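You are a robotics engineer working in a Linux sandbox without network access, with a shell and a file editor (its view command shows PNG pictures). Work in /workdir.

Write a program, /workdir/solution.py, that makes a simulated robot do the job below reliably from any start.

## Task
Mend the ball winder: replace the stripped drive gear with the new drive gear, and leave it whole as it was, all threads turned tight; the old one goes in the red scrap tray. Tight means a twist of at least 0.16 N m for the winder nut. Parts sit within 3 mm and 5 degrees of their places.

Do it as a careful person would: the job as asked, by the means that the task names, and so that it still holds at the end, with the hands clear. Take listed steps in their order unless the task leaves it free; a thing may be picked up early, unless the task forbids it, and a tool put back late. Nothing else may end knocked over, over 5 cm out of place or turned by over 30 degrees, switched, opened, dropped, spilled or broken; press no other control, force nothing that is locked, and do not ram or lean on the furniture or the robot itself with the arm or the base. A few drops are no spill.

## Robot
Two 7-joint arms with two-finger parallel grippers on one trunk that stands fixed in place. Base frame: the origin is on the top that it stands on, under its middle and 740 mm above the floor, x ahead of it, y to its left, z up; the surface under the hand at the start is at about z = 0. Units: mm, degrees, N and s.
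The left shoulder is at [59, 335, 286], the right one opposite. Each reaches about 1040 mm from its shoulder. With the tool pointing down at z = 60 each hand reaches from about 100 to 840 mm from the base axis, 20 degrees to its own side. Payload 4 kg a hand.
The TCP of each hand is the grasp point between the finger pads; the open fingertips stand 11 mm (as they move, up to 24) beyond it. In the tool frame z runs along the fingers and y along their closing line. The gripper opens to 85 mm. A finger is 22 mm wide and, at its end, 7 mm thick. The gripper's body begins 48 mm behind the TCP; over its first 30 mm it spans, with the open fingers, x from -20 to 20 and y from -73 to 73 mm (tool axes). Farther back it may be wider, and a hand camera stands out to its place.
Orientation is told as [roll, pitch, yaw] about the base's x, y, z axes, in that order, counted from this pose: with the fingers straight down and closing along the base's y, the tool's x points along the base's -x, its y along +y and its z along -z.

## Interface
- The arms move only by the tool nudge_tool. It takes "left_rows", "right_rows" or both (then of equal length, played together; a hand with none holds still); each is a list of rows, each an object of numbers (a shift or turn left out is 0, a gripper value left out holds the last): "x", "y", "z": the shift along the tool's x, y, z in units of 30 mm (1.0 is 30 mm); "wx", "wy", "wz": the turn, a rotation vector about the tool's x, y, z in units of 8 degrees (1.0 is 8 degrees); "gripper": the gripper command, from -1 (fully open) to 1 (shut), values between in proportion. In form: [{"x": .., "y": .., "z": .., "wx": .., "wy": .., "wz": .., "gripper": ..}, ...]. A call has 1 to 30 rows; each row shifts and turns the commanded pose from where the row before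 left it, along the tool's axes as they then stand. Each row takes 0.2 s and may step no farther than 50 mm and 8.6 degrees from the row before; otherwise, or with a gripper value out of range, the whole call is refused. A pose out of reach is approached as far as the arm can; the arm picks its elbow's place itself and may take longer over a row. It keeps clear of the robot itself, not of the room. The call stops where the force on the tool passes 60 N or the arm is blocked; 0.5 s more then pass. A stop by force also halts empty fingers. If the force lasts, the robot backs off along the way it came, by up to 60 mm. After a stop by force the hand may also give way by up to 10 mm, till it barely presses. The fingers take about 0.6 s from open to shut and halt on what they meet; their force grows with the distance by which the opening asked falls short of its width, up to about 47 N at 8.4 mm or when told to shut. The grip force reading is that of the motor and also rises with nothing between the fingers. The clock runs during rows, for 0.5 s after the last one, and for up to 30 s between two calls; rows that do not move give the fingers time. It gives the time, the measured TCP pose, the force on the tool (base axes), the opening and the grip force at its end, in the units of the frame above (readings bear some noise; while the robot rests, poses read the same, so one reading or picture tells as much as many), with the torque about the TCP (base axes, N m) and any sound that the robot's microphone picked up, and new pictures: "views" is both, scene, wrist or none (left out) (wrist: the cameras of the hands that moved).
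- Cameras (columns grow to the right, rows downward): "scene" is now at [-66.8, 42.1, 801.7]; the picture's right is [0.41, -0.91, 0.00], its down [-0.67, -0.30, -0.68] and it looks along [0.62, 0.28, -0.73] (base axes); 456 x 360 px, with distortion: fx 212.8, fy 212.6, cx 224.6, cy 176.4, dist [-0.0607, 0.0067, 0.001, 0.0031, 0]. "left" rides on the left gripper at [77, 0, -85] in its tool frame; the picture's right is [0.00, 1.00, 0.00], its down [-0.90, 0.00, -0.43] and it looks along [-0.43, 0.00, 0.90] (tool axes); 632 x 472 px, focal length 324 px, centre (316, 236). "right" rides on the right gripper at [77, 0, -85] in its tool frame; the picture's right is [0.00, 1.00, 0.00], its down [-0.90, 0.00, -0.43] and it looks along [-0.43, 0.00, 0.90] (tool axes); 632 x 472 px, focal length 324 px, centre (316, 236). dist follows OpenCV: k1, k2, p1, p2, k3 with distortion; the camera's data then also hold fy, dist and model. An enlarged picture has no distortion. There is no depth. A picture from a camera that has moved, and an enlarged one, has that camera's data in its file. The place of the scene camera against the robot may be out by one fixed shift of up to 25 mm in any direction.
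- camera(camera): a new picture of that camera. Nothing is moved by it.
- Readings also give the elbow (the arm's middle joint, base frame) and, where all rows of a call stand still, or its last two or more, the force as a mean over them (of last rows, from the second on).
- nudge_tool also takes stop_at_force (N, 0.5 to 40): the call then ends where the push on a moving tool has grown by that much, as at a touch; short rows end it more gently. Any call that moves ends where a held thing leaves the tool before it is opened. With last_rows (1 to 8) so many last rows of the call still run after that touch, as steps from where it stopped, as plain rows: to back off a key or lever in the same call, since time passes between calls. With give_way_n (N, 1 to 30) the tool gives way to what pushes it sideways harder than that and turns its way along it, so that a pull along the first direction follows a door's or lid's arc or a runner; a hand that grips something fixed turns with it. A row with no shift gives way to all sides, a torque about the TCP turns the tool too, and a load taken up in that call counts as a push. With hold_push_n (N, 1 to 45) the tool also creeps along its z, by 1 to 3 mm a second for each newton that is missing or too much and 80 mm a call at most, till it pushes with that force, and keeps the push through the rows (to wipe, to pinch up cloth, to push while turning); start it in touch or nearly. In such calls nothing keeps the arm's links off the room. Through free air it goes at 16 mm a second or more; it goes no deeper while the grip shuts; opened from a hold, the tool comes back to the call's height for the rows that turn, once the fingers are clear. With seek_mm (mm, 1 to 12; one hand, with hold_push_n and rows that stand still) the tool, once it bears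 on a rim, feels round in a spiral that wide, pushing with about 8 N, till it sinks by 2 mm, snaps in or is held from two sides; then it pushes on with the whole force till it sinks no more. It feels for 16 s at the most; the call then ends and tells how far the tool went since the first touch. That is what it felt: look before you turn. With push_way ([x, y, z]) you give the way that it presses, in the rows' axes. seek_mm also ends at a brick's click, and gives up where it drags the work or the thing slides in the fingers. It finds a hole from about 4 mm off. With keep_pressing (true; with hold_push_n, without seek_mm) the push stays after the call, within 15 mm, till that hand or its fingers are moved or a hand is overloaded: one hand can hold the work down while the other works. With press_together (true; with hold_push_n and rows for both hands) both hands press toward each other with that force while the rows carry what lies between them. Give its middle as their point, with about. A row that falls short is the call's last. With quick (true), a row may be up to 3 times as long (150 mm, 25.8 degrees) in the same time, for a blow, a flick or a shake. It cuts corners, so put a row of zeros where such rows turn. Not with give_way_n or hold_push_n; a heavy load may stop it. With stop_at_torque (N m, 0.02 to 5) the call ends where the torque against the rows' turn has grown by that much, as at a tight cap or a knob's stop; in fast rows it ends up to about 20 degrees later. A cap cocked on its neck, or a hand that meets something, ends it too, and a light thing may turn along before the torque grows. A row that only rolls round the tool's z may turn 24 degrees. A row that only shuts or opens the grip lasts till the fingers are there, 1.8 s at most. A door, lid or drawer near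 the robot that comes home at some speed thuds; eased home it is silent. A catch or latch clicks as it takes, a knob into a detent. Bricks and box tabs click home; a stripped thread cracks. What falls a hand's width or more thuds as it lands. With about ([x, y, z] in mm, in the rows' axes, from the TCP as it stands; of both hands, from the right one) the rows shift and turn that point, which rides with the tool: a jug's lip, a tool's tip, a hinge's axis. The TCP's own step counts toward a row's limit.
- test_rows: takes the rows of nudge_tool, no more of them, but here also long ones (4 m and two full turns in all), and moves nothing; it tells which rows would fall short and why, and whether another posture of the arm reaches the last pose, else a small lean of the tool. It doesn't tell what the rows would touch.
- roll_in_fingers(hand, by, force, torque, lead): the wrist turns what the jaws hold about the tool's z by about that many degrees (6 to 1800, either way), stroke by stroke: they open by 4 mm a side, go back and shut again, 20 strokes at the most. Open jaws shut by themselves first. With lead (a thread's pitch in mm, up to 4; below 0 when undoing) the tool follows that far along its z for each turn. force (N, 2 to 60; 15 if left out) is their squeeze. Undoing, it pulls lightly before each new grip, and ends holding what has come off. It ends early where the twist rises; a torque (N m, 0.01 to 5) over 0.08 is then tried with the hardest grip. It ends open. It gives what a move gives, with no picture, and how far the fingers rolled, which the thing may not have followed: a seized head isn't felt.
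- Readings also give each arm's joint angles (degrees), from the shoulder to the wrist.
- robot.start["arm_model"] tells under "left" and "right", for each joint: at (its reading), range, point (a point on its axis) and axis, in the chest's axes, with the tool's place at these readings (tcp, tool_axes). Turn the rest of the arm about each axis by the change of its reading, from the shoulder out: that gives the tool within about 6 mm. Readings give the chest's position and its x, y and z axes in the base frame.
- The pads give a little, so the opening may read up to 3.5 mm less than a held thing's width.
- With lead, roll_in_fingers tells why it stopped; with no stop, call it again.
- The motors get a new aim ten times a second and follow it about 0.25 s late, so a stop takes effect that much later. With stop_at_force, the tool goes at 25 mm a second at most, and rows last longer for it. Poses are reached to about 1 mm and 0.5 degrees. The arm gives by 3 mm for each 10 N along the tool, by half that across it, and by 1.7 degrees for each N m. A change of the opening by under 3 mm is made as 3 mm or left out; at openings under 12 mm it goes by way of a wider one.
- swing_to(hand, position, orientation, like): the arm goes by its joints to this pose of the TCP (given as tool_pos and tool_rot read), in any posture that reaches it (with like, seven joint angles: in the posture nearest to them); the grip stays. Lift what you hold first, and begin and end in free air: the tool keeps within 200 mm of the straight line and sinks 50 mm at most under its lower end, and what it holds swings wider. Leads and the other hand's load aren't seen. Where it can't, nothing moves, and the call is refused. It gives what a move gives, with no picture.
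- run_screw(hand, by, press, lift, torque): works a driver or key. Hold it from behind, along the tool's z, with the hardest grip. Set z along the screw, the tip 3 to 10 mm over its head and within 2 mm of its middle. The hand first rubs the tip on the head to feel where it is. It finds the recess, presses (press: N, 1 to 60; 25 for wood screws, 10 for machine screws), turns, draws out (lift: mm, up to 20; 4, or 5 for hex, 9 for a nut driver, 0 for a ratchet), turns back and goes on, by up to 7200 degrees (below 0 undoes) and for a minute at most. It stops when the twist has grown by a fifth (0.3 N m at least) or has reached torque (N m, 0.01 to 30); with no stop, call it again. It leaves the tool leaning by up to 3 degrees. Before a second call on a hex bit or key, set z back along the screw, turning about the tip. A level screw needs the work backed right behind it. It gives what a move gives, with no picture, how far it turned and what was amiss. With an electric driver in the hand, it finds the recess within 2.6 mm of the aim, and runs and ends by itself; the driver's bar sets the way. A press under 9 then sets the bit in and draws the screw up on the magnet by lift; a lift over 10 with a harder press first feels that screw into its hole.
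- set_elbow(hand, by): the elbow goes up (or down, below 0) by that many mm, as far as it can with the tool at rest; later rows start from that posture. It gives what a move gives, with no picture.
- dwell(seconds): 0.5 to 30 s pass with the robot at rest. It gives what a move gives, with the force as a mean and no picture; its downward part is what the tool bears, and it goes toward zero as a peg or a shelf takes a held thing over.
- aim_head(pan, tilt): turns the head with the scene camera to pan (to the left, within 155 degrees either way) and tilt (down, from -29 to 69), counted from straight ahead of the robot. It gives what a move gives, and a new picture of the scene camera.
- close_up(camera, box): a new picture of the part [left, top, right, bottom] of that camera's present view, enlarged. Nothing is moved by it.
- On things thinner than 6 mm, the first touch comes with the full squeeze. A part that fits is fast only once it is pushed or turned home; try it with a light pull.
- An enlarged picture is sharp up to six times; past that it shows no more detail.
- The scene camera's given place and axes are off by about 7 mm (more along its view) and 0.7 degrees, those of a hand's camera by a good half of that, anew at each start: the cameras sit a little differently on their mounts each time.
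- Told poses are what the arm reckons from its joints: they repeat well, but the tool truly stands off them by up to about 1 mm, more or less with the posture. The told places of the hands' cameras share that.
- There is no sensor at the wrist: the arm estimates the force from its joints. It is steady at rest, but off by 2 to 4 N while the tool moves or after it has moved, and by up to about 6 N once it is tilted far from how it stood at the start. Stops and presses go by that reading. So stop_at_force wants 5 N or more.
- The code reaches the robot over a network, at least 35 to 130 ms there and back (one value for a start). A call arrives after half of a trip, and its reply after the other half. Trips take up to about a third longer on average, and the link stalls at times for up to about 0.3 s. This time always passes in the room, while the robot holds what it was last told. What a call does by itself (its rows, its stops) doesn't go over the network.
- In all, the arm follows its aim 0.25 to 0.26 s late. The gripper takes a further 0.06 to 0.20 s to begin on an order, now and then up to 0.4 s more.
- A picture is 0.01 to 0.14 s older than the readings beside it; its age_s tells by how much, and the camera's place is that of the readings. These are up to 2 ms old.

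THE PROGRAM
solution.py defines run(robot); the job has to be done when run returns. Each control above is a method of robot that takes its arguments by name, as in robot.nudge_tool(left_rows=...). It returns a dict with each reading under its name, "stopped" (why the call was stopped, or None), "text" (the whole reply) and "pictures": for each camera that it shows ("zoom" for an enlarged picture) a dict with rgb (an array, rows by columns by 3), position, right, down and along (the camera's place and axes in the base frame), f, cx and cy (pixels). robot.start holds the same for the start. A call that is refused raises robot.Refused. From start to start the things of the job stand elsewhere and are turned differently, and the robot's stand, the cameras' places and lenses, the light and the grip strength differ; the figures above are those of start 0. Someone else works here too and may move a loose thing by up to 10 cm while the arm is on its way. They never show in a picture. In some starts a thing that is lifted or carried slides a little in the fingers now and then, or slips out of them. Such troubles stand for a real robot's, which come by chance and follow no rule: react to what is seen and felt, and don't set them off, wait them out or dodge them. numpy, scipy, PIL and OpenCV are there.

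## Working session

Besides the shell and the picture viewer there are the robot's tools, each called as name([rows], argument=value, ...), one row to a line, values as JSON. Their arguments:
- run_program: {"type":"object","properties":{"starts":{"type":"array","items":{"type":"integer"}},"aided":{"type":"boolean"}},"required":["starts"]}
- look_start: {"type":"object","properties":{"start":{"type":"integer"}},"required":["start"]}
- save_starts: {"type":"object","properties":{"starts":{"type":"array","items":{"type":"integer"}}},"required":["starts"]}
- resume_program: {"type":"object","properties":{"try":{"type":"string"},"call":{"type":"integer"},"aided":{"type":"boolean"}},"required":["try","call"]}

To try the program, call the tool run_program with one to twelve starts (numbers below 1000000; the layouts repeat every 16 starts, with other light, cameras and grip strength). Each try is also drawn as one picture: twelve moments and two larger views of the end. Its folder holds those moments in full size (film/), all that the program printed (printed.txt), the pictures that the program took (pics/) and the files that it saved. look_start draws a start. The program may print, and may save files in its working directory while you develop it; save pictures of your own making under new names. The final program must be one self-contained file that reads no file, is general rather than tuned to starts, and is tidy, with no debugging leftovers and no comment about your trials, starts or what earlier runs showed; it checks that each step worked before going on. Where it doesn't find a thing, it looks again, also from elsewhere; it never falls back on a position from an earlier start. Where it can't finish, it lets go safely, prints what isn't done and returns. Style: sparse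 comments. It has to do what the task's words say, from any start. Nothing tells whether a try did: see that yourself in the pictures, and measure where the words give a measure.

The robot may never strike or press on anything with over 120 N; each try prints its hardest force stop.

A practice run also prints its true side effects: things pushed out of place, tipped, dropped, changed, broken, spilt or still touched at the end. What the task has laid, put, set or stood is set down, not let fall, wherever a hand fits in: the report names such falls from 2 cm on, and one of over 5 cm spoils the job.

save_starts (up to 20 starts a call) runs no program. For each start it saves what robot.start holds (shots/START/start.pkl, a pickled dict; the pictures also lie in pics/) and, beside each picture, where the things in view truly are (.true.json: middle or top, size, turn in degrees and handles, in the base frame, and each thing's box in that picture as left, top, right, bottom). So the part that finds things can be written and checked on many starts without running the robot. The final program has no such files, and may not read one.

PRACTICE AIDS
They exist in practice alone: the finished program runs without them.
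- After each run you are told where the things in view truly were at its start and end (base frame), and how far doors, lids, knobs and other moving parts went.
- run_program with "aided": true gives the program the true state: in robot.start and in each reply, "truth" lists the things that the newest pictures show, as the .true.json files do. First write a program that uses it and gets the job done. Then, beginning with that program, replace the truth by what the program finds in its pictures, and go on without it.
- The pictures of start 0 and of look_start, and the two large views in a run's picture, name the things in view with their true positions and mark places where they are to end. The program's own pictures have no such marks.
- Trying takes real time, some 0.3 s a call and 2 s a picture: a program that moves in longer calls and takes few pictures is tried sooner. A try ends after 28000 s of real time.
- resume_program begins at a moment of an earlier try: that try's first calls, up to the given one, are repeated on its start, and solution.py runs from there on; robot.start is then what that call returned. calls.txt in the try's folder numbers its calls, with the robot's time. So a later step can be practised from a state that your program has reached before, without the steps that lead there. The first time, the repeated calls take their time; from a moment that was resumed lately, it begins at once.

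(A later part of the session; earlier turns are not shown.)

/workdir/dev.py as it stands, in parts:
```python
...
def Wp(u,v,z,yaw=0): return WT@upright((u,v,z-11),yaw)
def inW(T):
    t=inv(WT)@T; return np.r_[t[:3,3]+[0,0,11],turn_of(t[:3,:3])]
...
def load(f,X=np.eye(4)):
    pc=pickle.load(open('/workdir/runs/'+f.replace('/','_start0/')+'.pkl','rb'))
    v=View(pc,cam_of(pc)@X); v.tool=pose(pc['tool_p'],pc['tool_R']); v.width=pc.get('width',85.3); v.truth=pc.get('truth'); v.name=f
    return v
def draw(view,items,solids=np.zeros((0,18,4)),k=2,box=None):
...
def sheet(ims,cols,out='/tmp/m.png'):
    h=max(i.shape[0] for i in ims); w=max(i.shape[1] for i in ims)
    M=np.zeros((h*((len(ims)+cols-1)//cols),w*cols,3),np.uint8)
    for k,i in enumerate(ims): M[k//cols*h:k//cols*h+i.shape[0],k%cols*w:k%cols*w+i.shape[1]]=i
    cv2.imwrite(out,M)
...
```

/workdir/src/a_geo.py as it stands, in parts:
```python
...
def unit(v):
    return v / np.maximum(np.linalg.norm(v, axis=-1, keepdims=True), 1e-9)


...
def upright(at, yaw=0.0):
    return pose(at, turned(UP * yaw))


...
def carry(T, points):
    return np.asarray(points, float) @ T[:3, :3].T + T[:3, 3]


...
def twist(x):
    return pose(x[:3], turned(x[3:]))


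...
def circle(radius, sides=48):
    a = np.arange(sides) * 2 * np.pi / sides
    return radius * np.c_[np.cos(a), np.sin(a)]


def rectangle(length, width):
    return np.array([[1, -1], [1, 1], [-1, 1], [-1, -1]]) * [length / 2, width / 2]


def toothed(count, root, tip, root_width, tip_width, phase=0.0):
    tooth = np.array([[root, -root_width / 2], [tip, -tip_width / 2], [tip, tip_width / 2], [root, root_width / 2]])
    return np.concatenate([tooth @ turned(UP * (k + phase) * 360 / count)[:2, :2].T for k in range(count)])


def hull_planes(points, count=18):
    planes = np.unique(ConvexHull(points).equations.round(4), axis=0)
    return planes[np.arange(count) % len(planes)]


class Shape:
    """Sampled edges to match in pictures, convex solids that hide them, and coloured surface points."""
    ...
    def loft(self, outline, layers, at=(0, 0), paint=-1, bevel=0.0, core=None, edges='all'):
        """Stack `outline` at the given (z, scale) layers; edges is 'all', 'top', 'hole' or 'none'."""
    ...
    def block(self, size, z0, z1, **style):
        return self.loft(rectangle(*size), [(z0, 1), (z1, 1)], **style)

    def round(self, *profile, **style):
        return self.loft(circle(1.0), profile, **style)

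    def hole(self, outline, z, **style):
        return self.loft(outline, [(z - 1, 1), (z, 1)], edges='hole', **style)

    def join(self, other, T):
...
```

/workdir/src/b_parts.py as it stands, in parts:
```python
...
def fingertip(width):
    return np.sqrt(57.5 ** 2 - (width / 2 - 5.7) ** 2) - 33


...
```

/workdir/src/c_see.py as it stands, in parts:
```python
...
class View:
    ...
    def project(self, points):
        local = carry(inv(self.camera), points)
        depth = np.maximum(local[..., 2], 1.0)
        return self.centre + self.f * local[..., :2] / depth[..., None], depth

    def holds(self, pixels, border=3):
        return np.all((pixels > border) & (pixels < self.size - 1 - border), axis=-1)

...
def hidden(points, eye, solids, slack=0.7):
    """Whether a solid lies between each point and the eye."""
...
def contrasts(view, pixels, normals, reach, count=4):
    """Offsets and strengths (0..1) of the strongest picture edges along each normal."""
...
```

View /tmp/m.png

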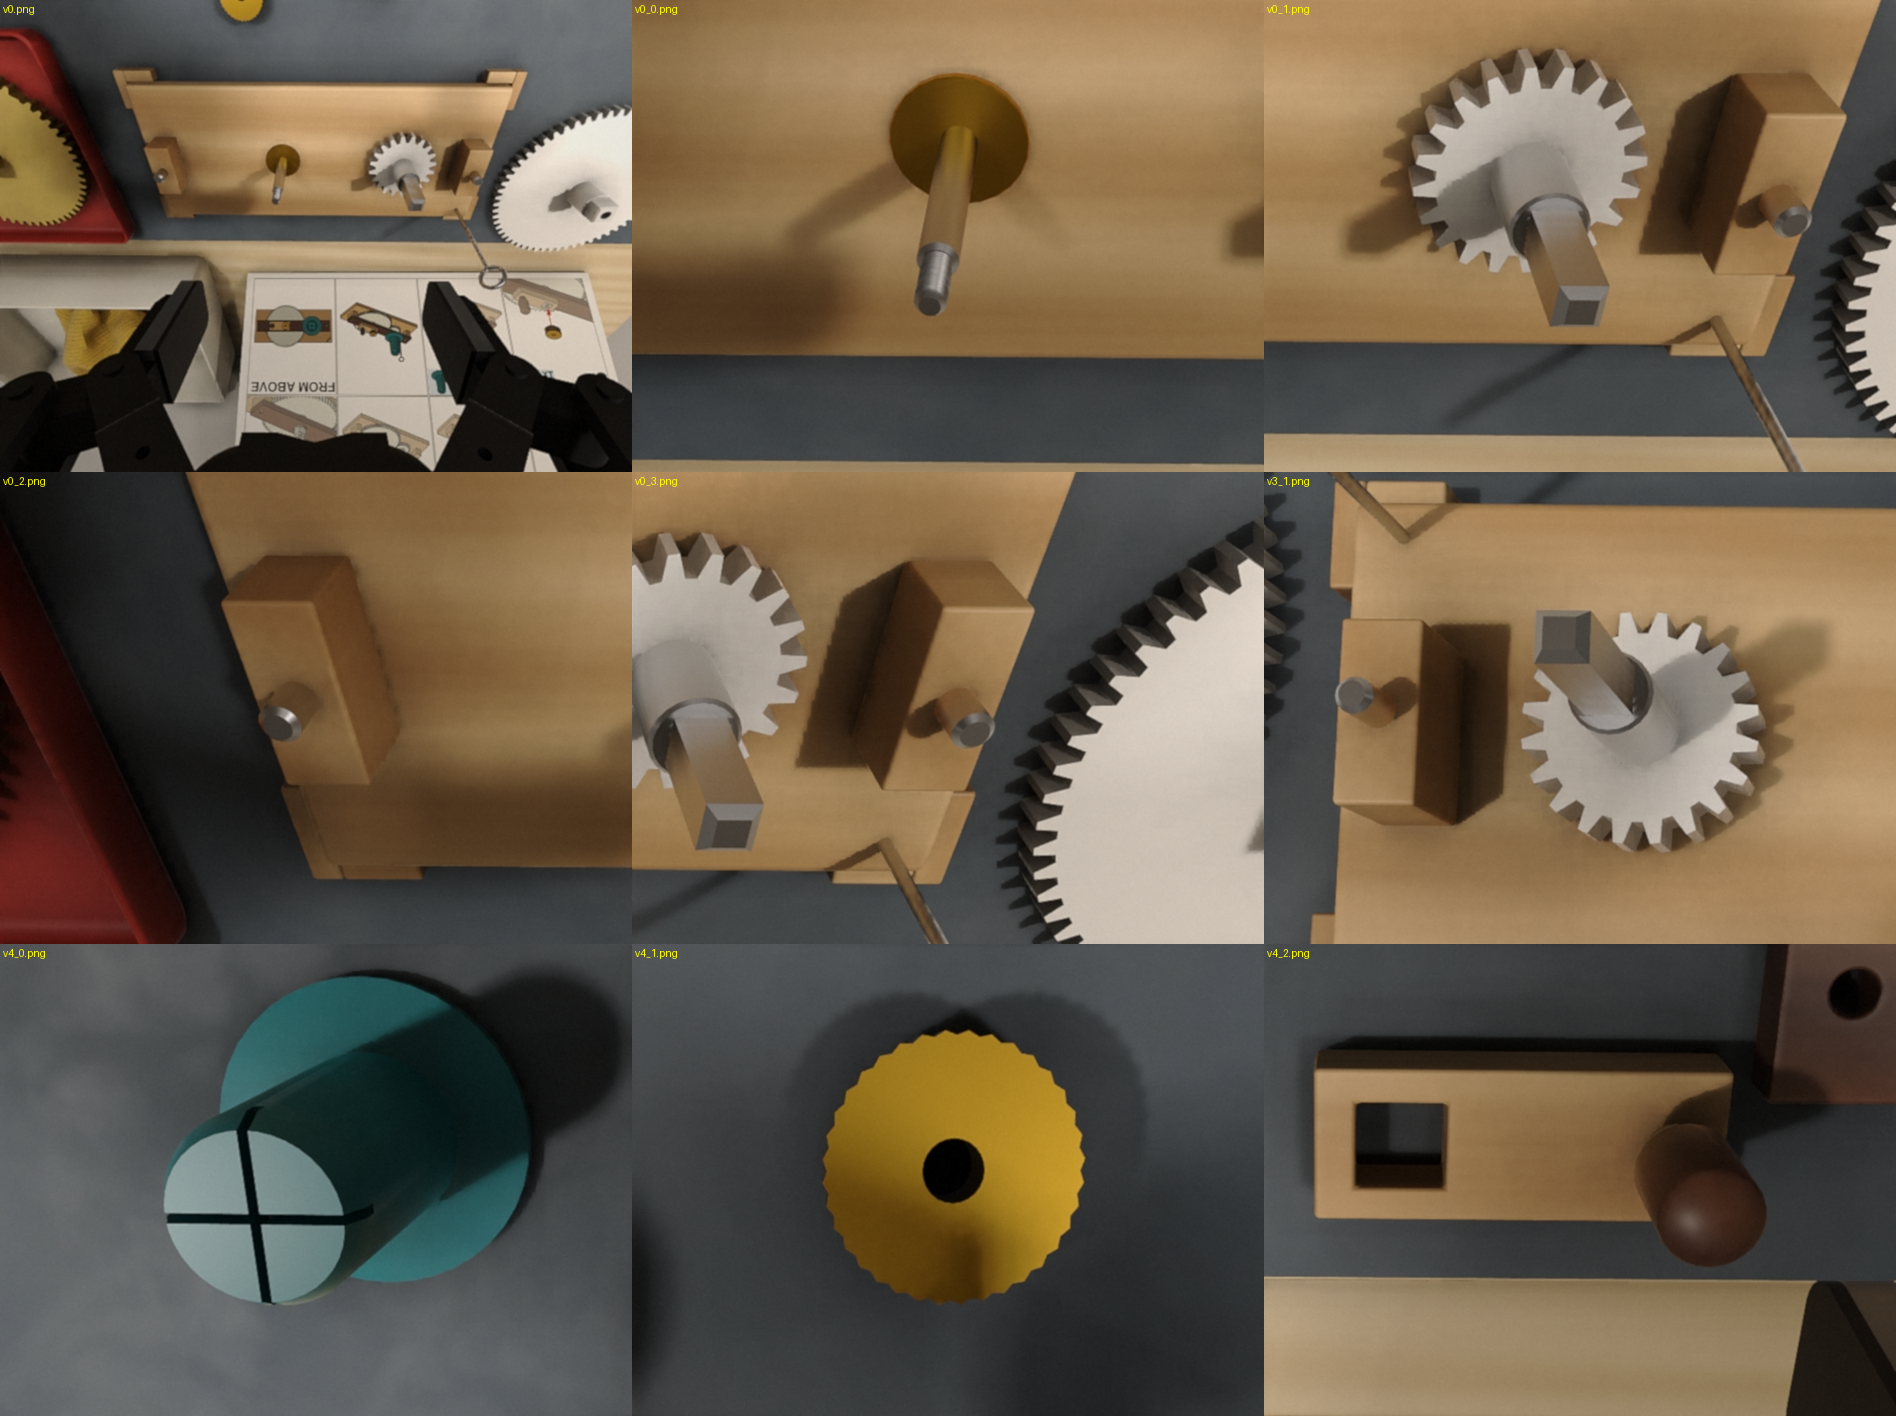

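View /tmp/m2.png

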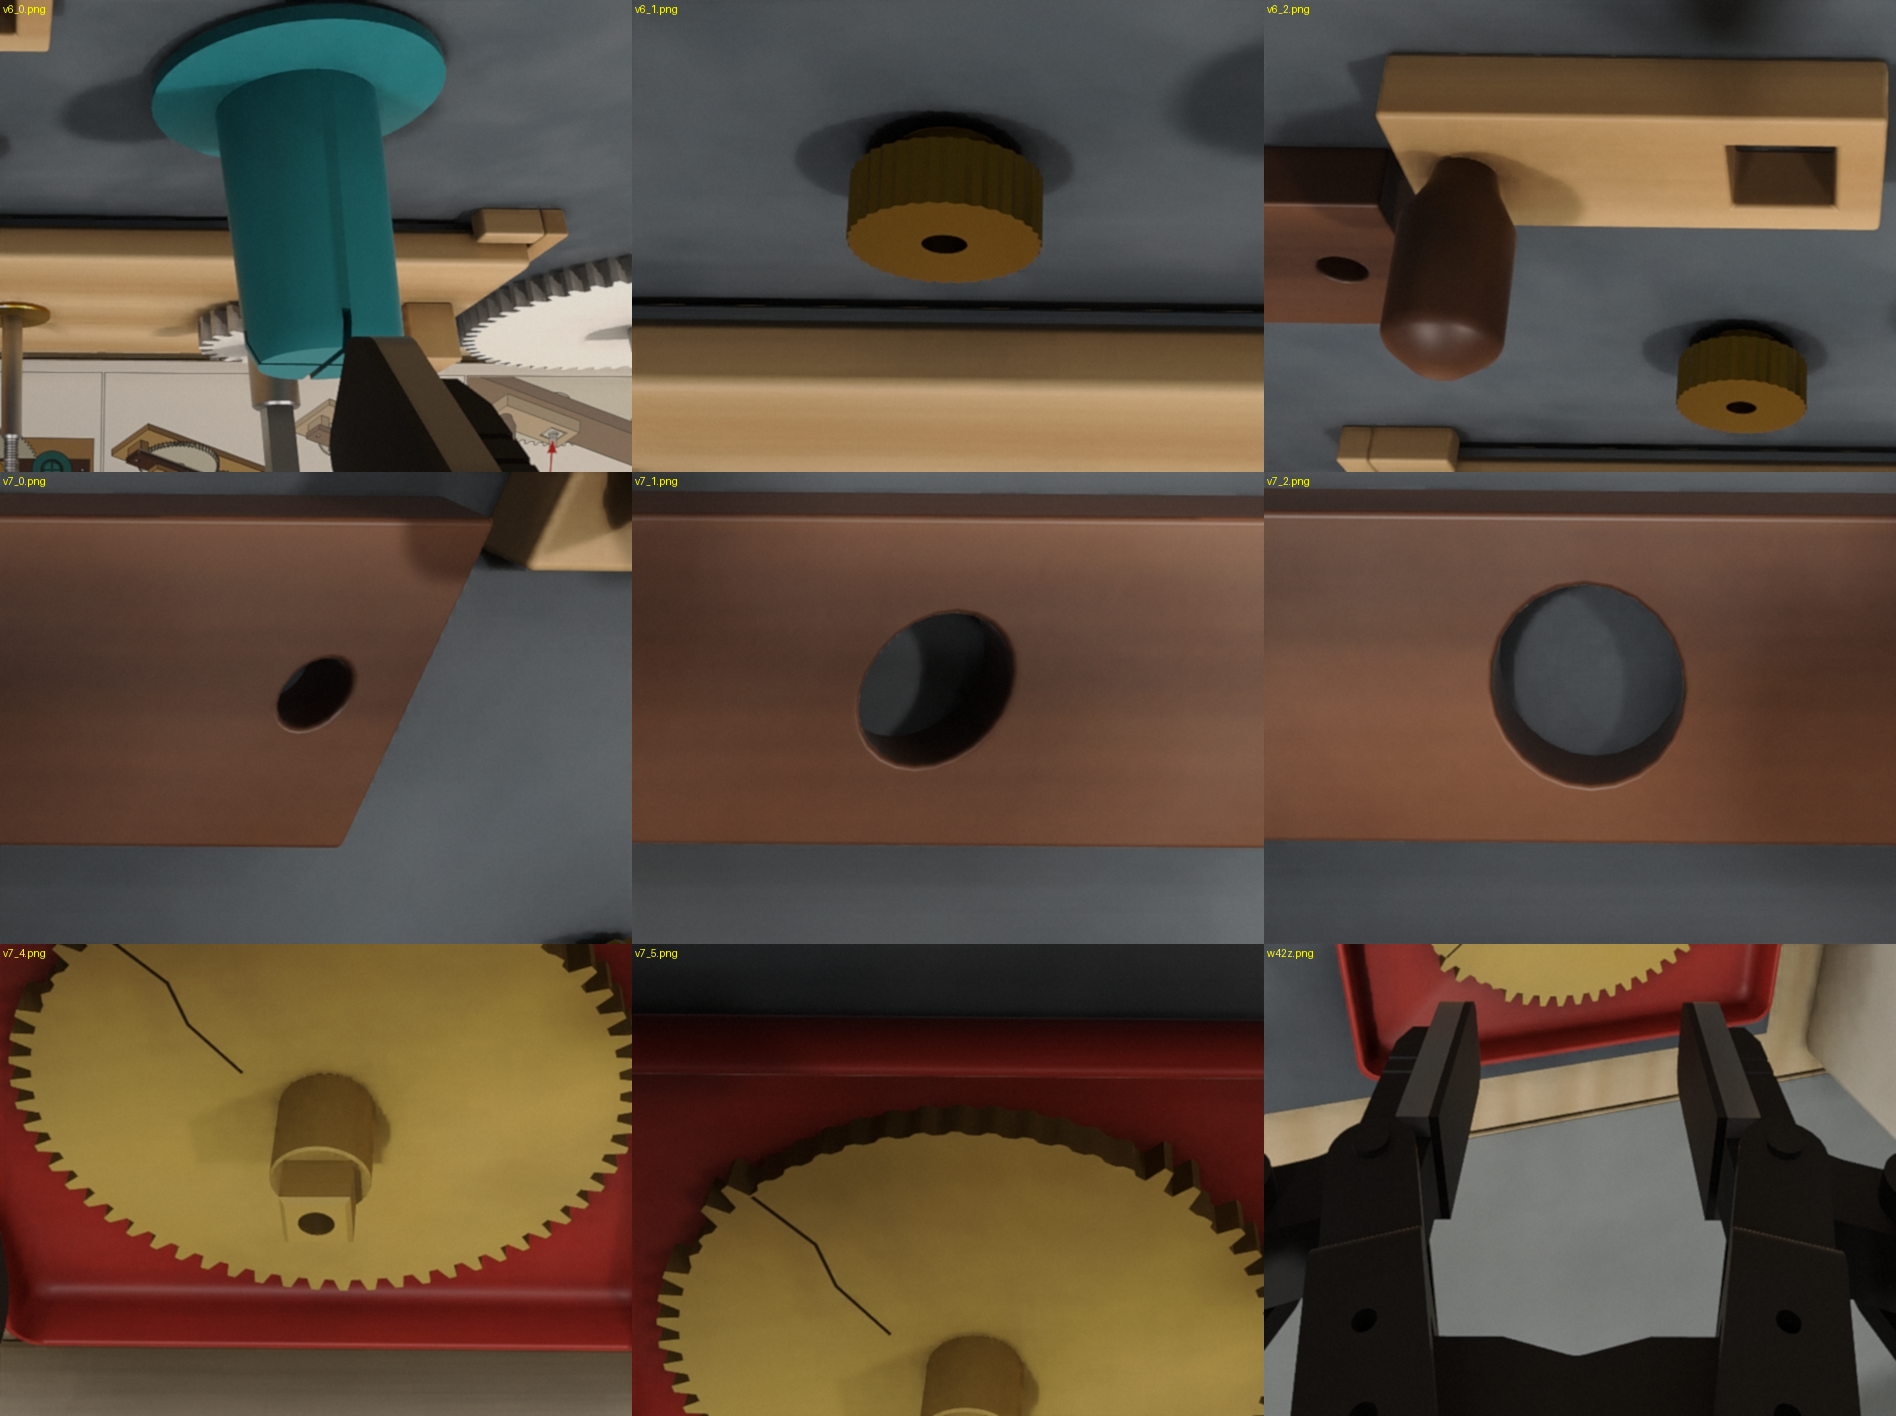

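```bash
cd /workdir; cat > bundle.py <<'EOF'
exec(open('/workdir/dev.py').read())
D=dict(bL=290,bW=120,bz0=4,bz1=18,bbev=2,postL=20,postW=42,postz=40,postbev=1,postx=122,pinr=4,pinz0=48.5,pinz1=50,pinr1=2.5,
 washr=14,washz=20,axr=4,axz=67,studr=3,studz0=78,studz1=79.4,studr1=2,
 proot=22,ptip=27,prw=4.5,ptw=2.5,pz=32,shr=9,shz0=53.5,shz=54,shr1=8.4,sq=10,sqz0=83,sqz1=85,sqs=0.62,
 hubr=12,hubz0=33,hubz=34,hubr1=11,gsq=16,gsqz0=44.5,gsqz1=46,gsqs=.85,bore=4.3,groot=70.5,gtip=75,grw=4.5,gtw=2.5,gz=12,
 brL=276,brW=42,brz=12,brbev=.7,brh0=4.6,brh1=12.5,brh2=9.8,
 crL=76,crW=30,crz=12,crx=-23,crbev=.8,crh=17,knx=-46,kr0=5.5,kz1=16,kr1=5.5,kz2=22,kr2=9,kz3=41,kr3=9,kz4=44.5,kr4=6,kz5=46,kr5=2,
 ncr=7,nz0=3,nr=13.8,nz1=15,nh=3,fr=36,fz=5,br0=20,bz2=72,br1=18.5,bz3=75,br2=16,slot=1.6,slotl=16,
 trS=190,trz=22,trw=4,trbev=1.5,
 padw=22,padt=7,padl=37.5,pady=0,padz=0)
FIX={'bz1','studz1','pinz0','pinz1','brL','bz3','nz1','gsqz1','gtip','brz','kz5','kz1','kz3','kz4','padt','ncr'}-{'studz1','pinz0','pinz1','bz1'}
COUNTS=None
_edge=Shape.edge
def edge(self,a,b,n1,n2,bevel=0.0):
    length=np.linalg.norm(b-a)
    if REC[0]: n=int(np.ceil(length/1.0)); CN.append(n)
    else: n=CN[IDX[0]]; IDX[0]+=1
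    at = a + np.outer((np.arange(n) + 0.5) / n, b - a) - bevel * (n1 + n2) / (1 + n1 @ n2)
    return np.c_[at, np.tile(np.r_[(b - a) / length, n1, n2, bevel, length / n], (n, 1))]
Shape.edge=edge; REC=[True]; CN=[]; IDX=[0]
_fill=Shape.fill
Shape.fill=lambda self,*a: _fill(self,*a) if REC[0] else None
class O: pass
def build(name,D):
    d=O(); d.__dict__=D
    if name=='base':
        s=Shape().block((d.bL,d.bW),d.bz0,d.bz1,bevel=d.bbev)
        for x in (-d.postx,d.postx):
            s.block((d.postL,d.postW),d.bz1,d.postz,at=(x,0),bevel=d.postbev)
            s.round((d.postz,d.pinr),(d.pinz0,d.pinr),(d.pinz1,d.pinr1),at=(x,0))
        s.round((d.bz1,d.washr),(d.washz,d.washr),at=(-30,0))
        s.round((d.washz,d.axr),(d.axz,d.axr),at=(-30,0)).round((d.axz,d.studr),(d.studz0,d.studr),(d.studz1,d.studr1),at=(-30,0))
        s.loft(toothed(20,d.proot,d.ptip,d.prw,d.ptw,.5),[(20,1),(d.pz,1)],at=(70,0),core=circle(24),edges='top')
        s.round((d.pz,d.shr),(d.shz0,d.shr),(d.shz,d.shr1),at=(70,0))
        s.loft(rectangle(d.sq,d.sq),[(d.shz,1),(d.sqz0,1),(d.sqz1,d.sqs)],at=(70,0))
        for x in (-1,1):
            for y in (-1,1): s.block((36,36),0,14,at=(x*137,y*52),edges='none')
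    if name in('old','new'):
        s=Shape().round((d.gz,d.hubr),(d.hubz0,d.hubr),(d.hubz,d.hubr1))
        s.loft(rectangle(d.gsq,d.gsq),[(d.hubz,1),(d.gsqz0,1),(d.gsqz1,d.gsqs)]).hole(circle(d.bore),d.gsqz1)
        s.loft(toothed(60,d.groot,d.gtip,d.grw,d.gtw),[(0,1),(d.gz,1)],core=circle(72),edges='top')
    if name=='bridge':
        s=Shape().block((d.brL,d.brW),0,d.brz,bevel=d.brbev)
        for x,r in ((-d.postx,d.brh0),(-30,d.brh1),(70,d.brh2),(d.postx,d.brh0)): s.hole(circle(r),d.brz,at=(x,0),bevel=d.brbev)
    if name=='crank':
        s=Shape().block((d.crL,d.crW),0,d.crz,at=(d.crx,0),bevel=d.crbev).hole(rectangle(d.crh,d.crh),d.crz,bevel=d.crbev)
        s.round((d.crz,d.kr0),(d.kz1,d.kr1),(d.kz2,d.kr2),(d.kz3,d.kr3),(d.kz4,d.kr4),(d.kz5,d.kr5),at=(d.knx,0))
    if name=='nut':
        s=Shape().round((0,d.ncr),(3,d.ncr),edges='none').round((d.nz0,d.nr),(d.nz1,d.nr)).hole(circle(d.nh),d.nz1)
    if name=='bobbin':
        s=Shape().round((0,d.fr),(d.fz,d.fr)).round((d.fz,d.br0),(d.bz2,d.br1),(d.bz3,d.br2))
        s.hole(rectangle(2*d.slotl,d.slot),d.bz3).hole(rectangle(d.slot,2*d.slotl),d.bz3)
    if name=='tray':
        s=Shape()
        for size,at in (((d.trS-24,d.trw),(0,(d.trS-d.trw)/2)),((d.trS-24,d.trw),(0,-(d.trS-d.trw)/2)),((d.trw,d.trS-24),((d.trS-d.trw)/2,0)),((d.trw,d.trS-24),(-(d.trS-d.trw)/2,0))):
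            s.block(size,0,d.trz,at=at,bevel=d.trbev,edges='top')
    if name.startswith('pad'):
        w=float(name[3:]); s=Shape(); tip=fingertip(w)+d.padz
        for side in(-1,1):
            s.block((d.padw,d.padt),tip-d.padl,tip,at=(0,side*(w/2+d.padt/2+d.pady)))
            s.block((30,14),tip-70,tip-14,at=(0,side*(w/2+14.5)),edges='none')
            s.block((30,30),tip-90,tip-d.padl-1.5,at=(0,side*(w/2+16)),edges='none')
    return s
def grip_solids(w):
    tip=fingertip(w); out=[]
    for sd in(-1,1):
        out.append(hull_planes(np.array([[x,sd*y,z] for x in(-13,13) for y,z in((w/2-1,tip+1),(w/2+12,tip+1),(w/2+20,tip-35),(w/2-1,tip-45))])))
        out.append(hull_planes(np.array([[x,sd*y,z] for x in(-21,21) for y,z in((w/2-3,tip-38),(w/2+22,tip-34),(78,-60),(40,-95),(5,-80))])))
    out.append(hull_planes(np.array([[x,y,z] for x in(-38,38) for y in(-40,40) for z in(-140,-64)])))
    return np.array(out)
def edge_pts(shape,T,cam,idx=None):
    eye=carry(inv(T),cam[:3,3]); e=shape.edges if idx is None else shape.edges[idx]
    at,al,n1,n2=(e[:,k:k+3] for k in(0,3,6,9)); ray=unit(at-eye)
    f1,f2=(n1*ray).sum(1)<0,(n2*ray).sum(1)<0; rim=f1!=f2; mid=unit(n1+n2)
    ac=unit(np.cross(al,ray)); ac*=np.sign((ac*mid).sum(1,keepdims=True))
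    return carry(T,at+e[:,12:13]*np.where(rim[:,None],ac,mid)), rim, rim|(f1&f2&((n1*n2).sum(1)<.85))
scene1=dict(base=Wp(0,0,11),bobbin=Wp(40.2,150.5,11),nut=Wp(-50,115,11),crank=Wp(-39.5,195,11),bridge=Wp(-244,165,11),old=Wp(-288,0,15,-2),tray=Wp(-290,0,11),new=upright((892,602,11),140))
groups=[]
for k in range(9): groups.append(sorted(glob.glob('/workdir/runs/016_start0/v%d*.pkl'%k)))
for w in (85,70,55,42,30,20): groups.append(sorted(glob.glob('/workdir/runs/016_start0/w%d*.pkl'%w)))
for k in range(4): groups.append(sorted(glob.glob('/workdir/runs/009_start0/e%d*.pkl'%k)))
for k in (0,1): groups.append(sorted(glob.glob('/workdir/runs/010_start0/h%d*.pkl'%k)))
views=[]
for gi,g in enumerate(groups):
    for f in g:
        v=load(f.split('runs/')[1].replace('_start0','')[:-4]); v.g=gi; v.cam0=v.camera.copy(); views.append(v)
state=dict(D=D,X=np.array([0,3,-6.5,0,0,0.]),E=np.zeros((len(groups),6)),P=scene1)
if os.path.exists('/tmp/bundle.pkl'):
    s=pickle.load(open('/tmp/bundle.pkl','rb')); D.update(s['D']); s['D']=D; state=s
def cam(v,X,E,pad=False):
    return (v.cam0 if pad else v.tool@twist(E[v.g])@inv(v.tool)@v.cam0)@twist(X)
def iterate(width,dims=True):
    D,X,E,P=state['D'],state['X'],state['E'],state['P']
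    names=list(P)+sorted({'pad%.1f'%v.width for v in views})
    keys=[k for k in D if k not in FIX] if dims else []
    shapes={};pert={}
    for n in names:
        REC[0]=True; CN.clear(); shapes[n]=build(n,D); REC[0]=False; pert[n]={}
        used=[]
        class T(dict):
            pass
        for k in keys:
            if (n.startswith('pad'))!=k.startswith('pad'): continue
            if (n,k) in SKIP: continue
            IDX[0]=0; s=build(n,dict(D,**{k:D[k]+.01}))
            if np.abs(s.edges[:,[0,1,2,12]]-shapes[n].edges[:,[0,1,2,12]]).max()>1e-6: pert[n][k]=s
            else: SKIP.add((n,k))
    REC[0]=True
    N=6+E.size+6*len(P)+len(keys); o1=6; o2=6+E.size; o3=o2+6*len(P)
    rows=[]
    for v in views:
        sol=np.concatenate([shapes[n].solids@inv(P[n]) for n in P]+[grip_solids(v.width)@inv(v.tool)])
        for n in list(P)+['pad%.1f'%v.width]:
            pad=n.startswith('pad'); T=v.tool if pad else P[n]
            v.camera=cam(v,X,E,pad); s=shapes[n]
            p,rim,ok=edge_pts(s,T,v.camera); px,dep=v.project(p); ok&=v.holds(px)&(dep>30)
            idx=np.flatnonzero(ok)
            if len(idx)<10: continue
            idx=idx[~hidden(p[idx],v.camera[:3,3],s.solids@inv(T) if pad else sol)]
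            if len(idx)<10: continue
            p,px,dep,rim=p[idx],px[idx],dep[idx],rim[idx]
            tan=v.project(p+.1*s.edges[idx,3:6]@T[:3,:3].T)[0]-px; nor=unit(tan)[:,::-1]*[1,-1]
            sc=v.f/dep; w=np.minimum(np.linalg.norm(tan,axis=1)*10*s.edges[idx,13]/3,2)*np.where(rim,1,.5)*(.2 if pad else 1)
            wh,st=contrasts(v,px,nor,np.clip(np.ceil(width*np.median(sc)*1.3),3,40),6)
            J=np.zeros((len(idx),N),np.float32)
            def dd(q,camera):
                c=v.camera; v.camera=camera; r=((v.project(q)[0]-px)*nor).sum(1)/sc/.01; v.camera=c; return r
            for i in range(6):
                e=np.zeros(6); e[i]=.01
                J[:,i]=dd(p,cam(v,X+e,E,pad))
                if not pad:
                    E2=E.copy(); E2[v.g]+=e; J[:,o1+6*v.g+i]=dd(p,cam(v,X,E2))
                    J[:,o2+6*list(P).index(n)+i]=dd(carry(T@twist(e)@inv(T),p),v.camera)
            for k,s2 in pert[n].items(): J[:,o3+keys.index(k)]=dd(edge_pts(s2,T,v.camera,idx)[0],v.camera)
            cols=np.flatnonzero(np.abs(J).max(0)>0)
            rows.append((J[:,cols].astype(float),cols,wh/sc[:,None],st,w,np.hypot(.4/sc,.1),n,v.name))
    pr=np.r_[[1e-2]*3+[1.]*3,np.tile([1/.4**2]*3+[1/.12**2]*3,len(E)),np.tile([.01,.01,1e4,1e4,1e4,.1],len(P)),np.full(len(keys),1/.5**2)]
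    off=np.r_[X*0,E.ravel(),np.zeros(6*len(P)+len(keys))]
    x=np.zeros(N)
    for blur in np.geomspace(width/2,width/5,5):
        H=np.diag(pr); b=-pr*off; sc={}
        for J,cols,wh,st,w,no,n,vn in rows:
            sg=np.hypot(no,blur); L=st*np.exp(-.5*((wh-(J@x[cols])[:,None])/sg[:,None])**2); sh=L/(L.sum(1,keepdims=True)+.12)
            tr=w/sg**2*.05
            H[np.ix_(cols,cols)]+=J.T@(J*(tr*sh.sum(1))[:,None]); b[cols]+=J.T@(tr*(sh*wh).sum(1))
            sc.setdefault(n[:3],[]).append((w@L.max(1),w.sum()))
        x=np.linalg.solve(H,b)
    state['X']=X+x[:6]; state['E']=E+x[o1:o2].reshape(-1,6)
    for i,n in enumerate(P): P[n]=P[n]@twist(x[o2+6*i:o2+6*i+6]*[1,1,0,0,0,1])
    for i,k in enumerate(keys): D[k]+=x[o3+i]
    print(width,'X',state['X'],{n:round(sum(a for a,b in s)/sum(b for a,b in s),2) for n,s in sc.items()},flush=True)
    return dict(zip(keys,np.sqrt(np.diag(np.linalg.inv(H)))[o3:]))
SKIP=set()
def show(names,k=1,cols=3):
    REC[0]=True; sh={n:build(n,state['D']) for n in state['P']}; ims=[]
    for v in views:
        if v.name in names:
            v.camera=cam(v,state['X'],state['E'])
            ims.append(draw(v,[(sh[n],T) for n,T in state['P'].items()]+[(build('pad%.1f'%v.width,state['D']),v.tool@twist(state['E'][v.g]))],k=k))
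    sheet(ims,cols)
if __name__=='__main__':
    for w in sys.argv[1:]: sd=iterate(abs(float(w)),float(w)>0)
    pickle.dump(state,open('/tmp/bundle.pkl','wb'))
    print(' '.join('%s=%.2f%s'%(k,v,'?' if sd.get(k,0)>.1 else '') for k,v in state['D'].items()))
    for n,T in state['P'].items(): print(n,inW(T))
    print(state['E'])
    show(['016/'+n for n in 'v0 v0_0 v0_1 v4_0 v4_2 v6_0 v6_2 v7_4 w42z'.split()])
EOF
rm -f /tmp/bundle.pkl; time python3 bundle.py -6 -4 -3 2.5 2 1.5 1.2 1
```

```text
6.0 X [ 0.48  2.13 -5.92 -0.4  -0.03 -0.28] {'bas': np.float64(0.64), 'nut': np.float64(0.8), 'old': np.float64(0.38), 'tra': np.float64(0.75), 'new': np.float64(0.47), 'pad': np.float64(0.72), 'bob': np.float64(0.68), 'cra': np.float64(0.59), 'bri': np.float64(0.67)}
4.0 X [ 0.62  2.07 -6.06 -0.43 -0.03 -0.26] {'bas': np.float64(0.59), 'nut': np.float64(0.78), 'old': np.float64(0.37), 'tra': np.float64(0.7), 'new': np.float64(0.44), 'pad': np.float64(0.66), 'bob': np.float64(0.6), 'cra': np.float64(0.56), 'bri': np.float64(0.66)}
3.0 X [ 0.7   2.19 -6.2  -0.41 -0.04 -0.24] {'bas': np.float64(0.53), 'nut': np.float64(0.75), 'old': np.float64(0.41), 'tra': np.float64(0.66), 'new': np.float64(0.44), 'pad': np.float64(0.61), 'bob': np.float64(0.54), 'cra': np.float64(0.57), 'bri': np.float64(0.65)}
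2.5 X [ 0.65  2.22 -6.38 -0.4  -0.01 -0.26] {'bas': np.float64(0.63), 'nut': np.float64(0.74), 'old': np.float64(0.51), 'tra': np.float64(0.7), 'new': np.float64(0.56), 'pad': np.float64(0.59), 'bob': np.float64(0.67), 'cra': np.float64(0.6), 'bri': np.float64(0.68)}
2.0 X [ 0.66  2.3  -6.47 -0.39  0.   -0.26] {'bas': np.float64(0.69), 'nut': np.float64(0.73), 'old': np.float64(0.53), 'tra': np.float64(0.7), 'new': np.float64(0.56), 'pad': np.float64(0.56), 'bob': np.float64(0.67), 'cra': np.float64(0.6), 'bri': np.float64(0.68)}
1.5 X [ 0.7   2.33 -6.54 -0.39  0.01 -0.25] {'bas': np.float64(0.68), 'nut': np.float64(0.75), 'old': np.float64(0.51), 'tra': np.float64(0.69), 'new': np.float64(0.53), 'pad': np.float64(0.52), 'bob': np.float64(0.65), 'cra': np.float64(0.59), 'bri': np.float64(0.65)}
1.2 X [ 0.72  2.33 -6.57 -0.39  0.01 -0.24] {'bas': np.float64(0.67), 'nut': np.float64(0.72), 'old': np.float64(0.5), 'tra': np.float64(0.68), 'new': np.float64(0.52), 'pad': np.float64(0.49), 'bob': np.float64(0.64), 'cra': np.float64(0.57), 'bri': np.float64(0.63)}
1.0 X [ 0.73  2.33 -6.59 -0.39  0.01 -0.23] {'bas': np.float64(0.67), 'nut': np.float64(0.69), 'old': np.float64(0.49), 'tra': np.float64(0.67), 'new': np.float64(0.5), 'pad': np.float64(0.47), 'bob': np.float64(0.63), 'cra': np.float64(0.58), 'bri': np.float64(0.61)}
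bL=289.80? bW=120.00? bz0=5.59 bz1=17.37 bbev=1.95? postL=18.25? postW=41.96? postz=39.76? postbev=1.24? postx=125.10 pinr=3.98 pinz0=49.57? pinz1=50.86? pinr1=2.83 washr=14.80 washz=19.74? axr=3.94 axz=66.51? studr=2.83 studz0=78.62? studz1=80.06? studr1=2.48? proot=22.01 ptip=27.26 prw=4.66? ptw=2.40? pz=29.90 shr=8.91 shz0=53.13? shz=53.46? shr1=8.96 sq=9.98 sqz0=82.81? sqz1=84.91? sqs=0.60 hubr=11.88 hubz0=33.26? hubz=34.14? hubr1=11.50 gsq=16.04? gsqz0=44.75? gsqz1=46.00 gsqs=1.00 bore=3.99? groot=72.21 gtip=75.00 grw=5.07? gtw=3.73? gz=10.02? brL=276.00 brW=41.75 brz=12.00 brbev=0.91? brh0=4.28 brh1=12.70 brh2=9.77 crL=75.99? crW=30.02? crz=11.78? crx=-22.00? crbev=0.68? crh=16.56? knx=-49.23? kr0=6.27? kz1=16.00 kr1=5.90? kz2=21.85? kr2=9.03? kz3=41.00 kr3=8.09? kz4=44.50 kr4=5.96? kz5=46.00 kr5=2.00? ncr=7.00 nz0=4.94? nr=13.82 nz1=15.00 nh=3.19 fr=35.97 fz=6.08? br0=19.73 bz2=69.64? br1=17.51 bz3=75.00 br2=15.08 slot=1.65? slotl=15.01? trS=189.81? trz=22.02? trw=2.95? trbev=0.82? padw=21.23? padt=7.00 padl=37.29? pady=-0.00 padz=-0.24?
base [-0.46  0.8  11.    0.    0.   -0.06]
bobbin [ 40.4  150.67  11.     0.     0.    -0.22]
nut [-50.38 114.88  11.     0.     0.    -0.1 ]
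crank [-39.39 195.59  11.     0.     0.    -0.1 ]
bridge [-243.96  165.62   11.      0.      0.      0.05]
old [-287.91    0.36   15.      0.      0.      0.48]
tray [-289.86    0.4    11.      0.      0.      0.03]
new [246.76 -34.47  11.     0.     0.    95.4 ]
[[-0.11 -0.14 -0.14 -0.02 -0.11 -0.01]
 [-0.33 -0.39 -0.18  0.04 -0.1  -0.02]
 [ 0.35 -0.31  0.15 -0.06 -0.04 -0.03]
 [-0.06 -0.54  0.16  0.08  0.07  0.  ]
 [ 0.54 -0.62 -0.06  0.06  0.06  0.  ]
 [-0.11  0.13 -0.    0.05  0.03  0.05]
 [-0.17 -0.4  -0.1  -0.04  0.03  0.03]
 [-0.1  -0.07  0.02 -0.04 -0.14 -0.01]
 [ 0.09 -0.27  0.03 -0.04  0.03 -0.03]
 [ 0.01  0.1   0.05 -0.    0.06  0.01]
 [ 0.    0.09  0.03  0.    0.06  0.  ]
 [-0.07 -0.12 -0.11  0.03  0.04 -0.  ]
 [-0.08 -0.11 -0.14  0.03  0.03  0.  ]
 [-0.08 -0.11 -0.14  0.03  0.03 -0.  ]
 [-0.07 -0.1  -0.16  0.03  0.03 -0.  ]
 [ 0.1  -0.06 -0.04 -0.04 -0.05  0.02]
 [ 0.25 -0.39 -0.02 -0.1  -0.02  0.01]
 [-0.35 -0.24  0.49  0.    0.01  0.  ]
 [ 0.3  -0.5   0.14 -0.04 -0.02  0.03]
 [-0.17 -0.1   0.05  0.03 -0.05  0.04]
 [-0.04 -0.26 -0.01  0.03  0.02  0.02]]
real	0m50.310s
user	0m51.288s
sys	0m0.766s
```

View /tmp/m.png

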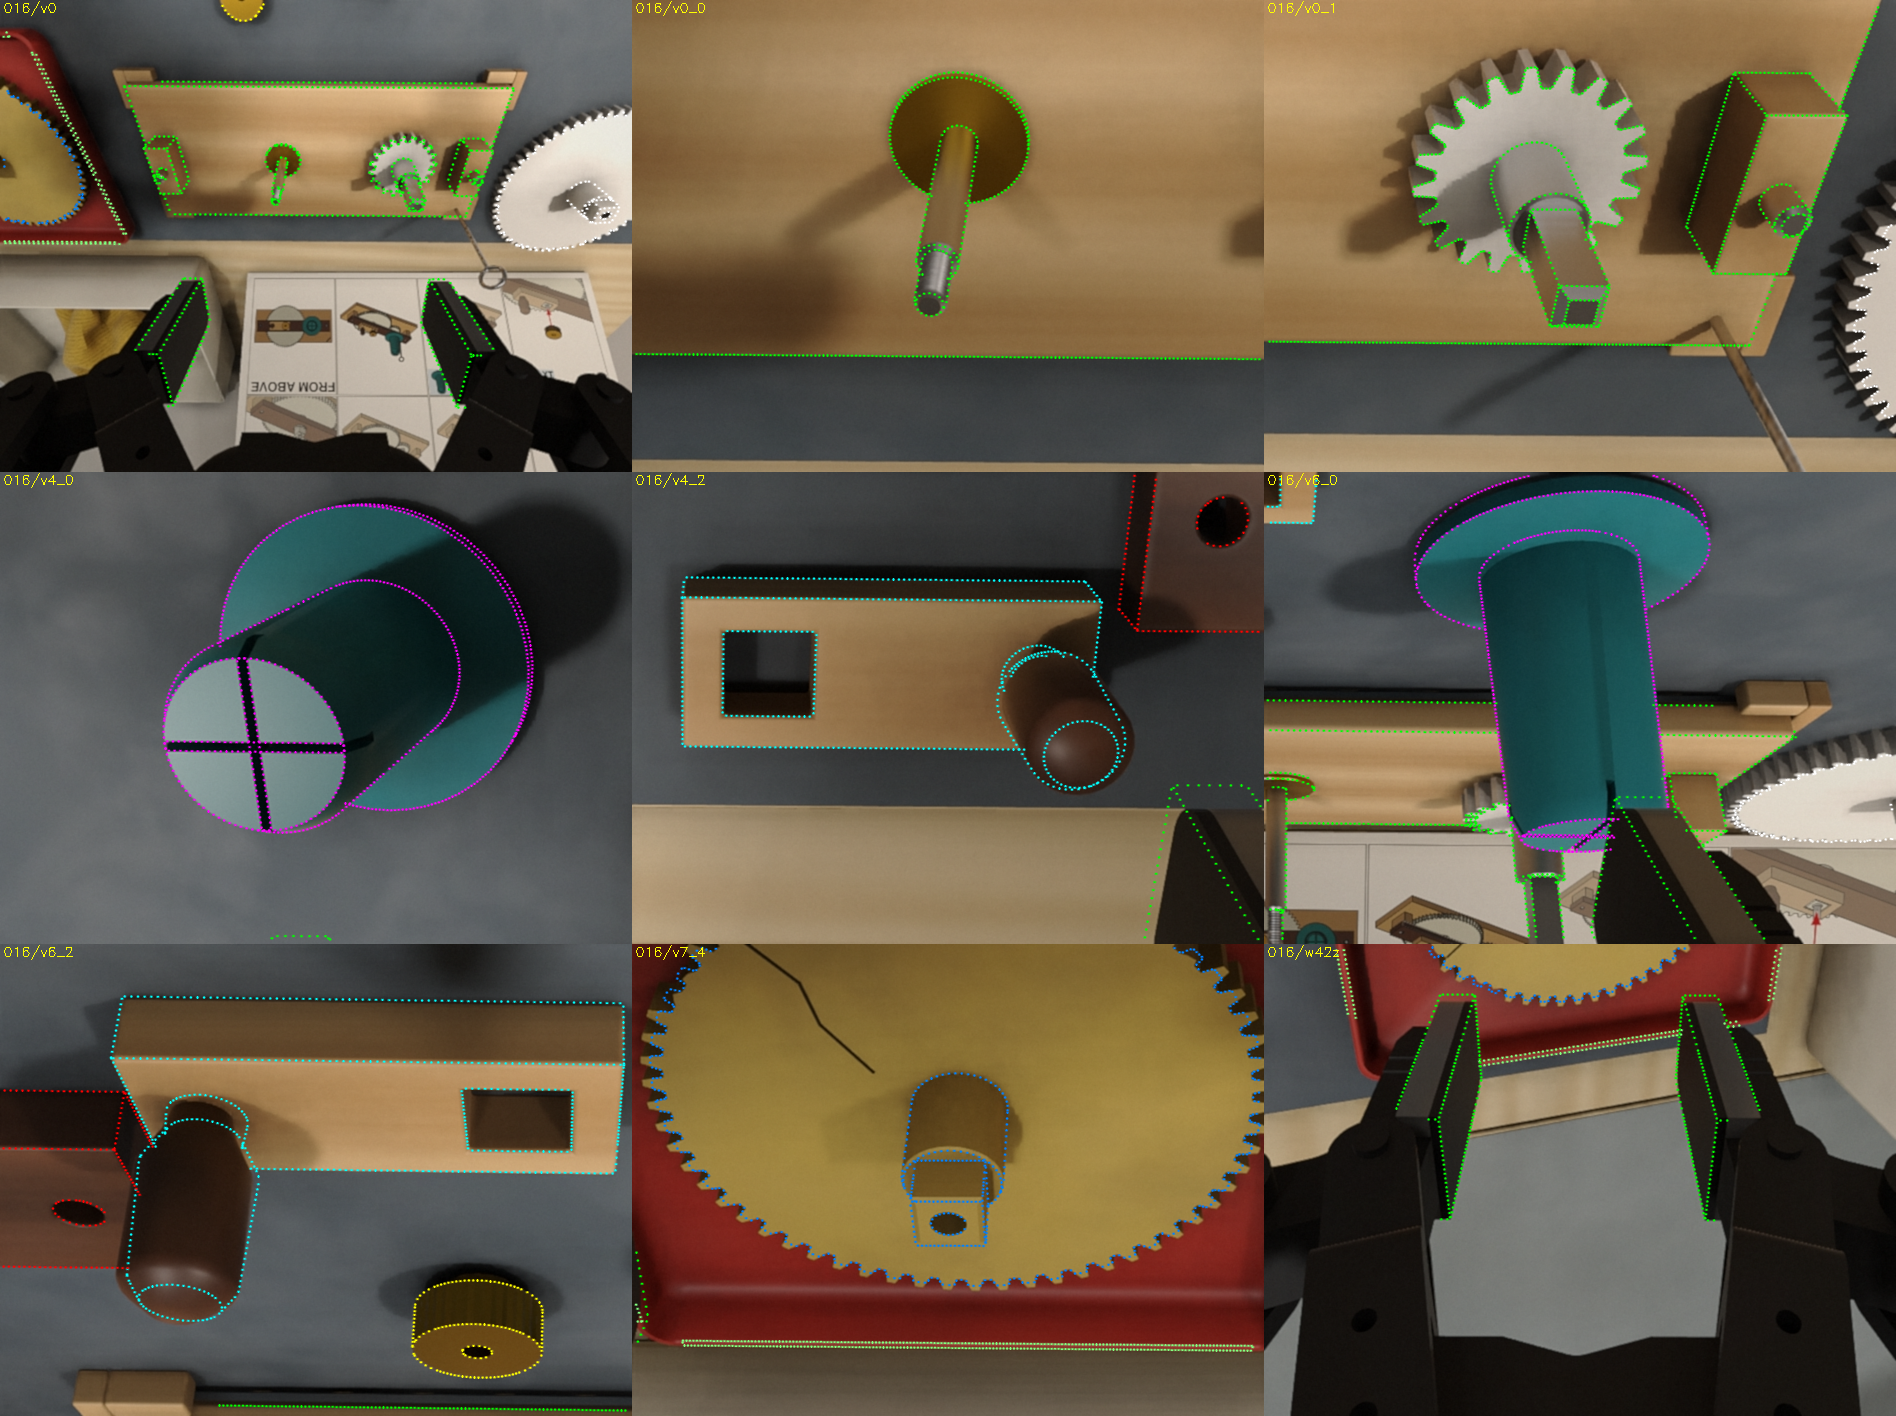

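```bash
cd /workdir; python3 - <<'EOF'
import re,pickle
s=open('bundle.py').read()
s=s.replace("FIX={'bz1','studz1','pinz0','pinz1','brL','bz3','nz1','gsqz1','gtip','brz','kz5','kz1','kz3','kz4','padt','ncr'}-{'studz1','pinz0','pinz1','bz1'}","FIX={'brL','bz3','nz1','gsqz1','brz','kz5','kz1','ncr'}")
s=s.replace("Shape().round((0,d.fr),(d.fz,d.fr)).round((d.fz,d.br0),(d.bz2,d.br1),(d.bz3,d.br2))","Shape().round((0,d.fr),(d.fz,d.fr),(d.fz2,d.br0),(d.bz2,d.br1),(d.bz3,d.br2))").replace("fr=36,fz=5,","fr=36,fz=5,fz2=9,")
open('bundle.py','w').write(s)
st=pickle.load(open('/tmp/bundle.pkl','rb'))
st['D'].update(gtip=77.25,groot=72,grw=4.7,gtw=2.5,gsqs=.85,gsqz0=44.5,bore=4.2,knx=-50,kr0=5,kr1=5,kz2=22,kr2=9,kz3=40,kr3=9,kz4=44.5,kr4=6,kr5=2.5,fz=5,fz2=9,padz=-2.2,padl=35.3,padw=22,padt=7.5,shr1=8.3,shz0=53.2,shz=54,hubr1=11,hubz0=33.2,studr1=2,studz0=79,bz1=18)
pickle.dump(st,open('/tmp/bundle.pkl','wb'))
EOF
time python3 bundle.py 2 1.5 1.2 1 .8 .7 | cut -c1-1500 | head -16
```

```text
2.0 X [ 0.65  2.27 -6.6  -0.4  -0.   -0.25] {'bas': np.float64(0.71), 'nut': np.float64(0.78), 'old': np.float64(0.68), 'tra': np.float64(0.71), 'new': np.float64(0.71), 'pad': np.float64(0.55), 'bob': np.float64(0.74), 'cra': np.float64(0.74), 'bri': np.float64(0.68)}
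1.5 X [ 0.69  2.31 -6.6  -0.39  0.   -0.24] {'bas': np.float64(0.69), 'nut': np.float64(0.75), 'old': np.float64(0.67), 'tra': np.float64(0.69), 'new': np.float64(0.71), 'pad': np.float64(0.51), 'bob': np.float64(0.71), 'cra': np.float64(0.73), 'bri': np.float64(0.65)}
1.2 X [ 0.71  2.33 -6.61 -0.39  0.   -0.24] {'bas': np.float64(0.68), 'nut': np.float64(0.72), 'old': np.float64(0.66), 'tra': np.float64(0.68), 'new': np.float64(0.69), 'pad': np.float64(0.47), 'bob': np.float64(0.69), 'cra': np.float64(0.71), 'bri': np.float64(0.63)}
1.0 X [ 0.71  2.33 -6.63 -0.39  0.   -0.24] {'bas': np.float64(0.67), 'nut': np.float64(0.69), 'old': np.float64(0.65), 'tra': np.float64(0.67), 'new': np.float64(0.68), 'pad': np.float64(0.44), 'bob': np.float64(0.68), 'cra': np.float64(0.72), 'bri': np.float64(0.62)}
0.8 X [ 0.71  2.35 -6.65 -0.39  0.01 -0.24] {'bas': np.float64(0.65), 'nut': np.float64(0.66), 'old': np.float64(0.64), 'tra': np.float64(0.66), 'new': np.float64(0.66), 'pad': np.float64(0.42), 'bob': np.float64(0.66), 'cra': np.float64(0.71), 'bri': np.float64(0.6)}
0.7 X [ 0.7   2.39 -6.68 -0.39  0.01 -0.24] {'bas': np.float64(0.65), 'nut': np.float64(0.65), 'old': np.float64(0.64), 'tra': np.float64(0.65), 'new': np.float64(0.66), 'pad': np.float64(0.42), 'bob': np.float64(0.66), 'cra': np.float64(0.7), 'bri': np.float64(0.59)}
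bL=289.81? bW=119.96? bz0=5.58 bz1=17.62 bbev=2.13? postL=18.19? postW=41.94? postz=39.88 postbev=1.12? postx=125.08 pinr=3.98 pinz0=49.69? pinz1=51.10? pinr1=2.85 washr=14.81 washz=19.87? axr=3.95 axz=66.64? studr=2.88 studz0=79.26? studz1=80.77? studr1=2.00? proot=22.00 ptip=27.25 prw=4.64 ptw=2.39 pz=30.03 shr=8.92 shz0=53.10? shz=53.57? shr1=8.96 sq=9.98 sqz0=82.93? sqz1=84.99? sqs=0.60 hubr=11.90 hubz0=33.25? hubz=34.10? hubr1=11.46 gsq=16.01? gsqz0=44.66? gsqz1=46.00 gsqs=1.00 bore=4.01 groot=72.23 gtip=77.36 grw=5.13 gtw=2.42 gz=10.01 brL=276.00 brW=41.72 brz=12.00 brbev=0.79? brh0=4.32 brh1=12.70 brh2=9.77 crL=75.92? crW=29.96 crz=11.72 crx=-22.03 crbev=0.42? crh=16.73? knx=-50.04 kr0=4.64? kz1=16.00 kr1=5.98? kz2=21.63? kr2=8.78 kz3=41.48? kr3=8.86 kz4=44.32? kr4=6.30? kz5=46.00 kr5=2.50? ncr=7.00 nz0=4.94? nr=13.83 nz1=15.00 nh=3.21 fr=36.01 fz=6.06? fz2=9.07? br0=19.85 bz2=69.68? br1=17.44 bz3=75.00 br2=15.09 slot=1.65? slotl=14.62? trS=189.82? trz=22.08 trw=2.91? trbev=0.75? padw=21.29? padt=6.81? padl=36.03? pady=0.01 padz=-1.61?
base [-0.47  0.81 11.    0.    0.   -0.06]
bobbin [ 40.41 150.66  11.     0.     0.    -0.22]
nut [-50.39 114.88  11.     0.     0.     0.06]
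crank [-39.35 195.66  11.     0.     0.    -0.11]
bridge [-244.02  165.68   11.      0.      0.      0.05]
old [-287.98    0.33   15.      0.      0.      0.48]
tray [-289.9     0.41   11.      0.      0.      0.03]
new [246.86 -34.45  11.     0.     0.    95.43]
[[-0.09 -0.17 -0.14 -0.04 -0.11 -0.02]
real	0m45.299s
user	0m47.024s
sys	0m0.313s
```

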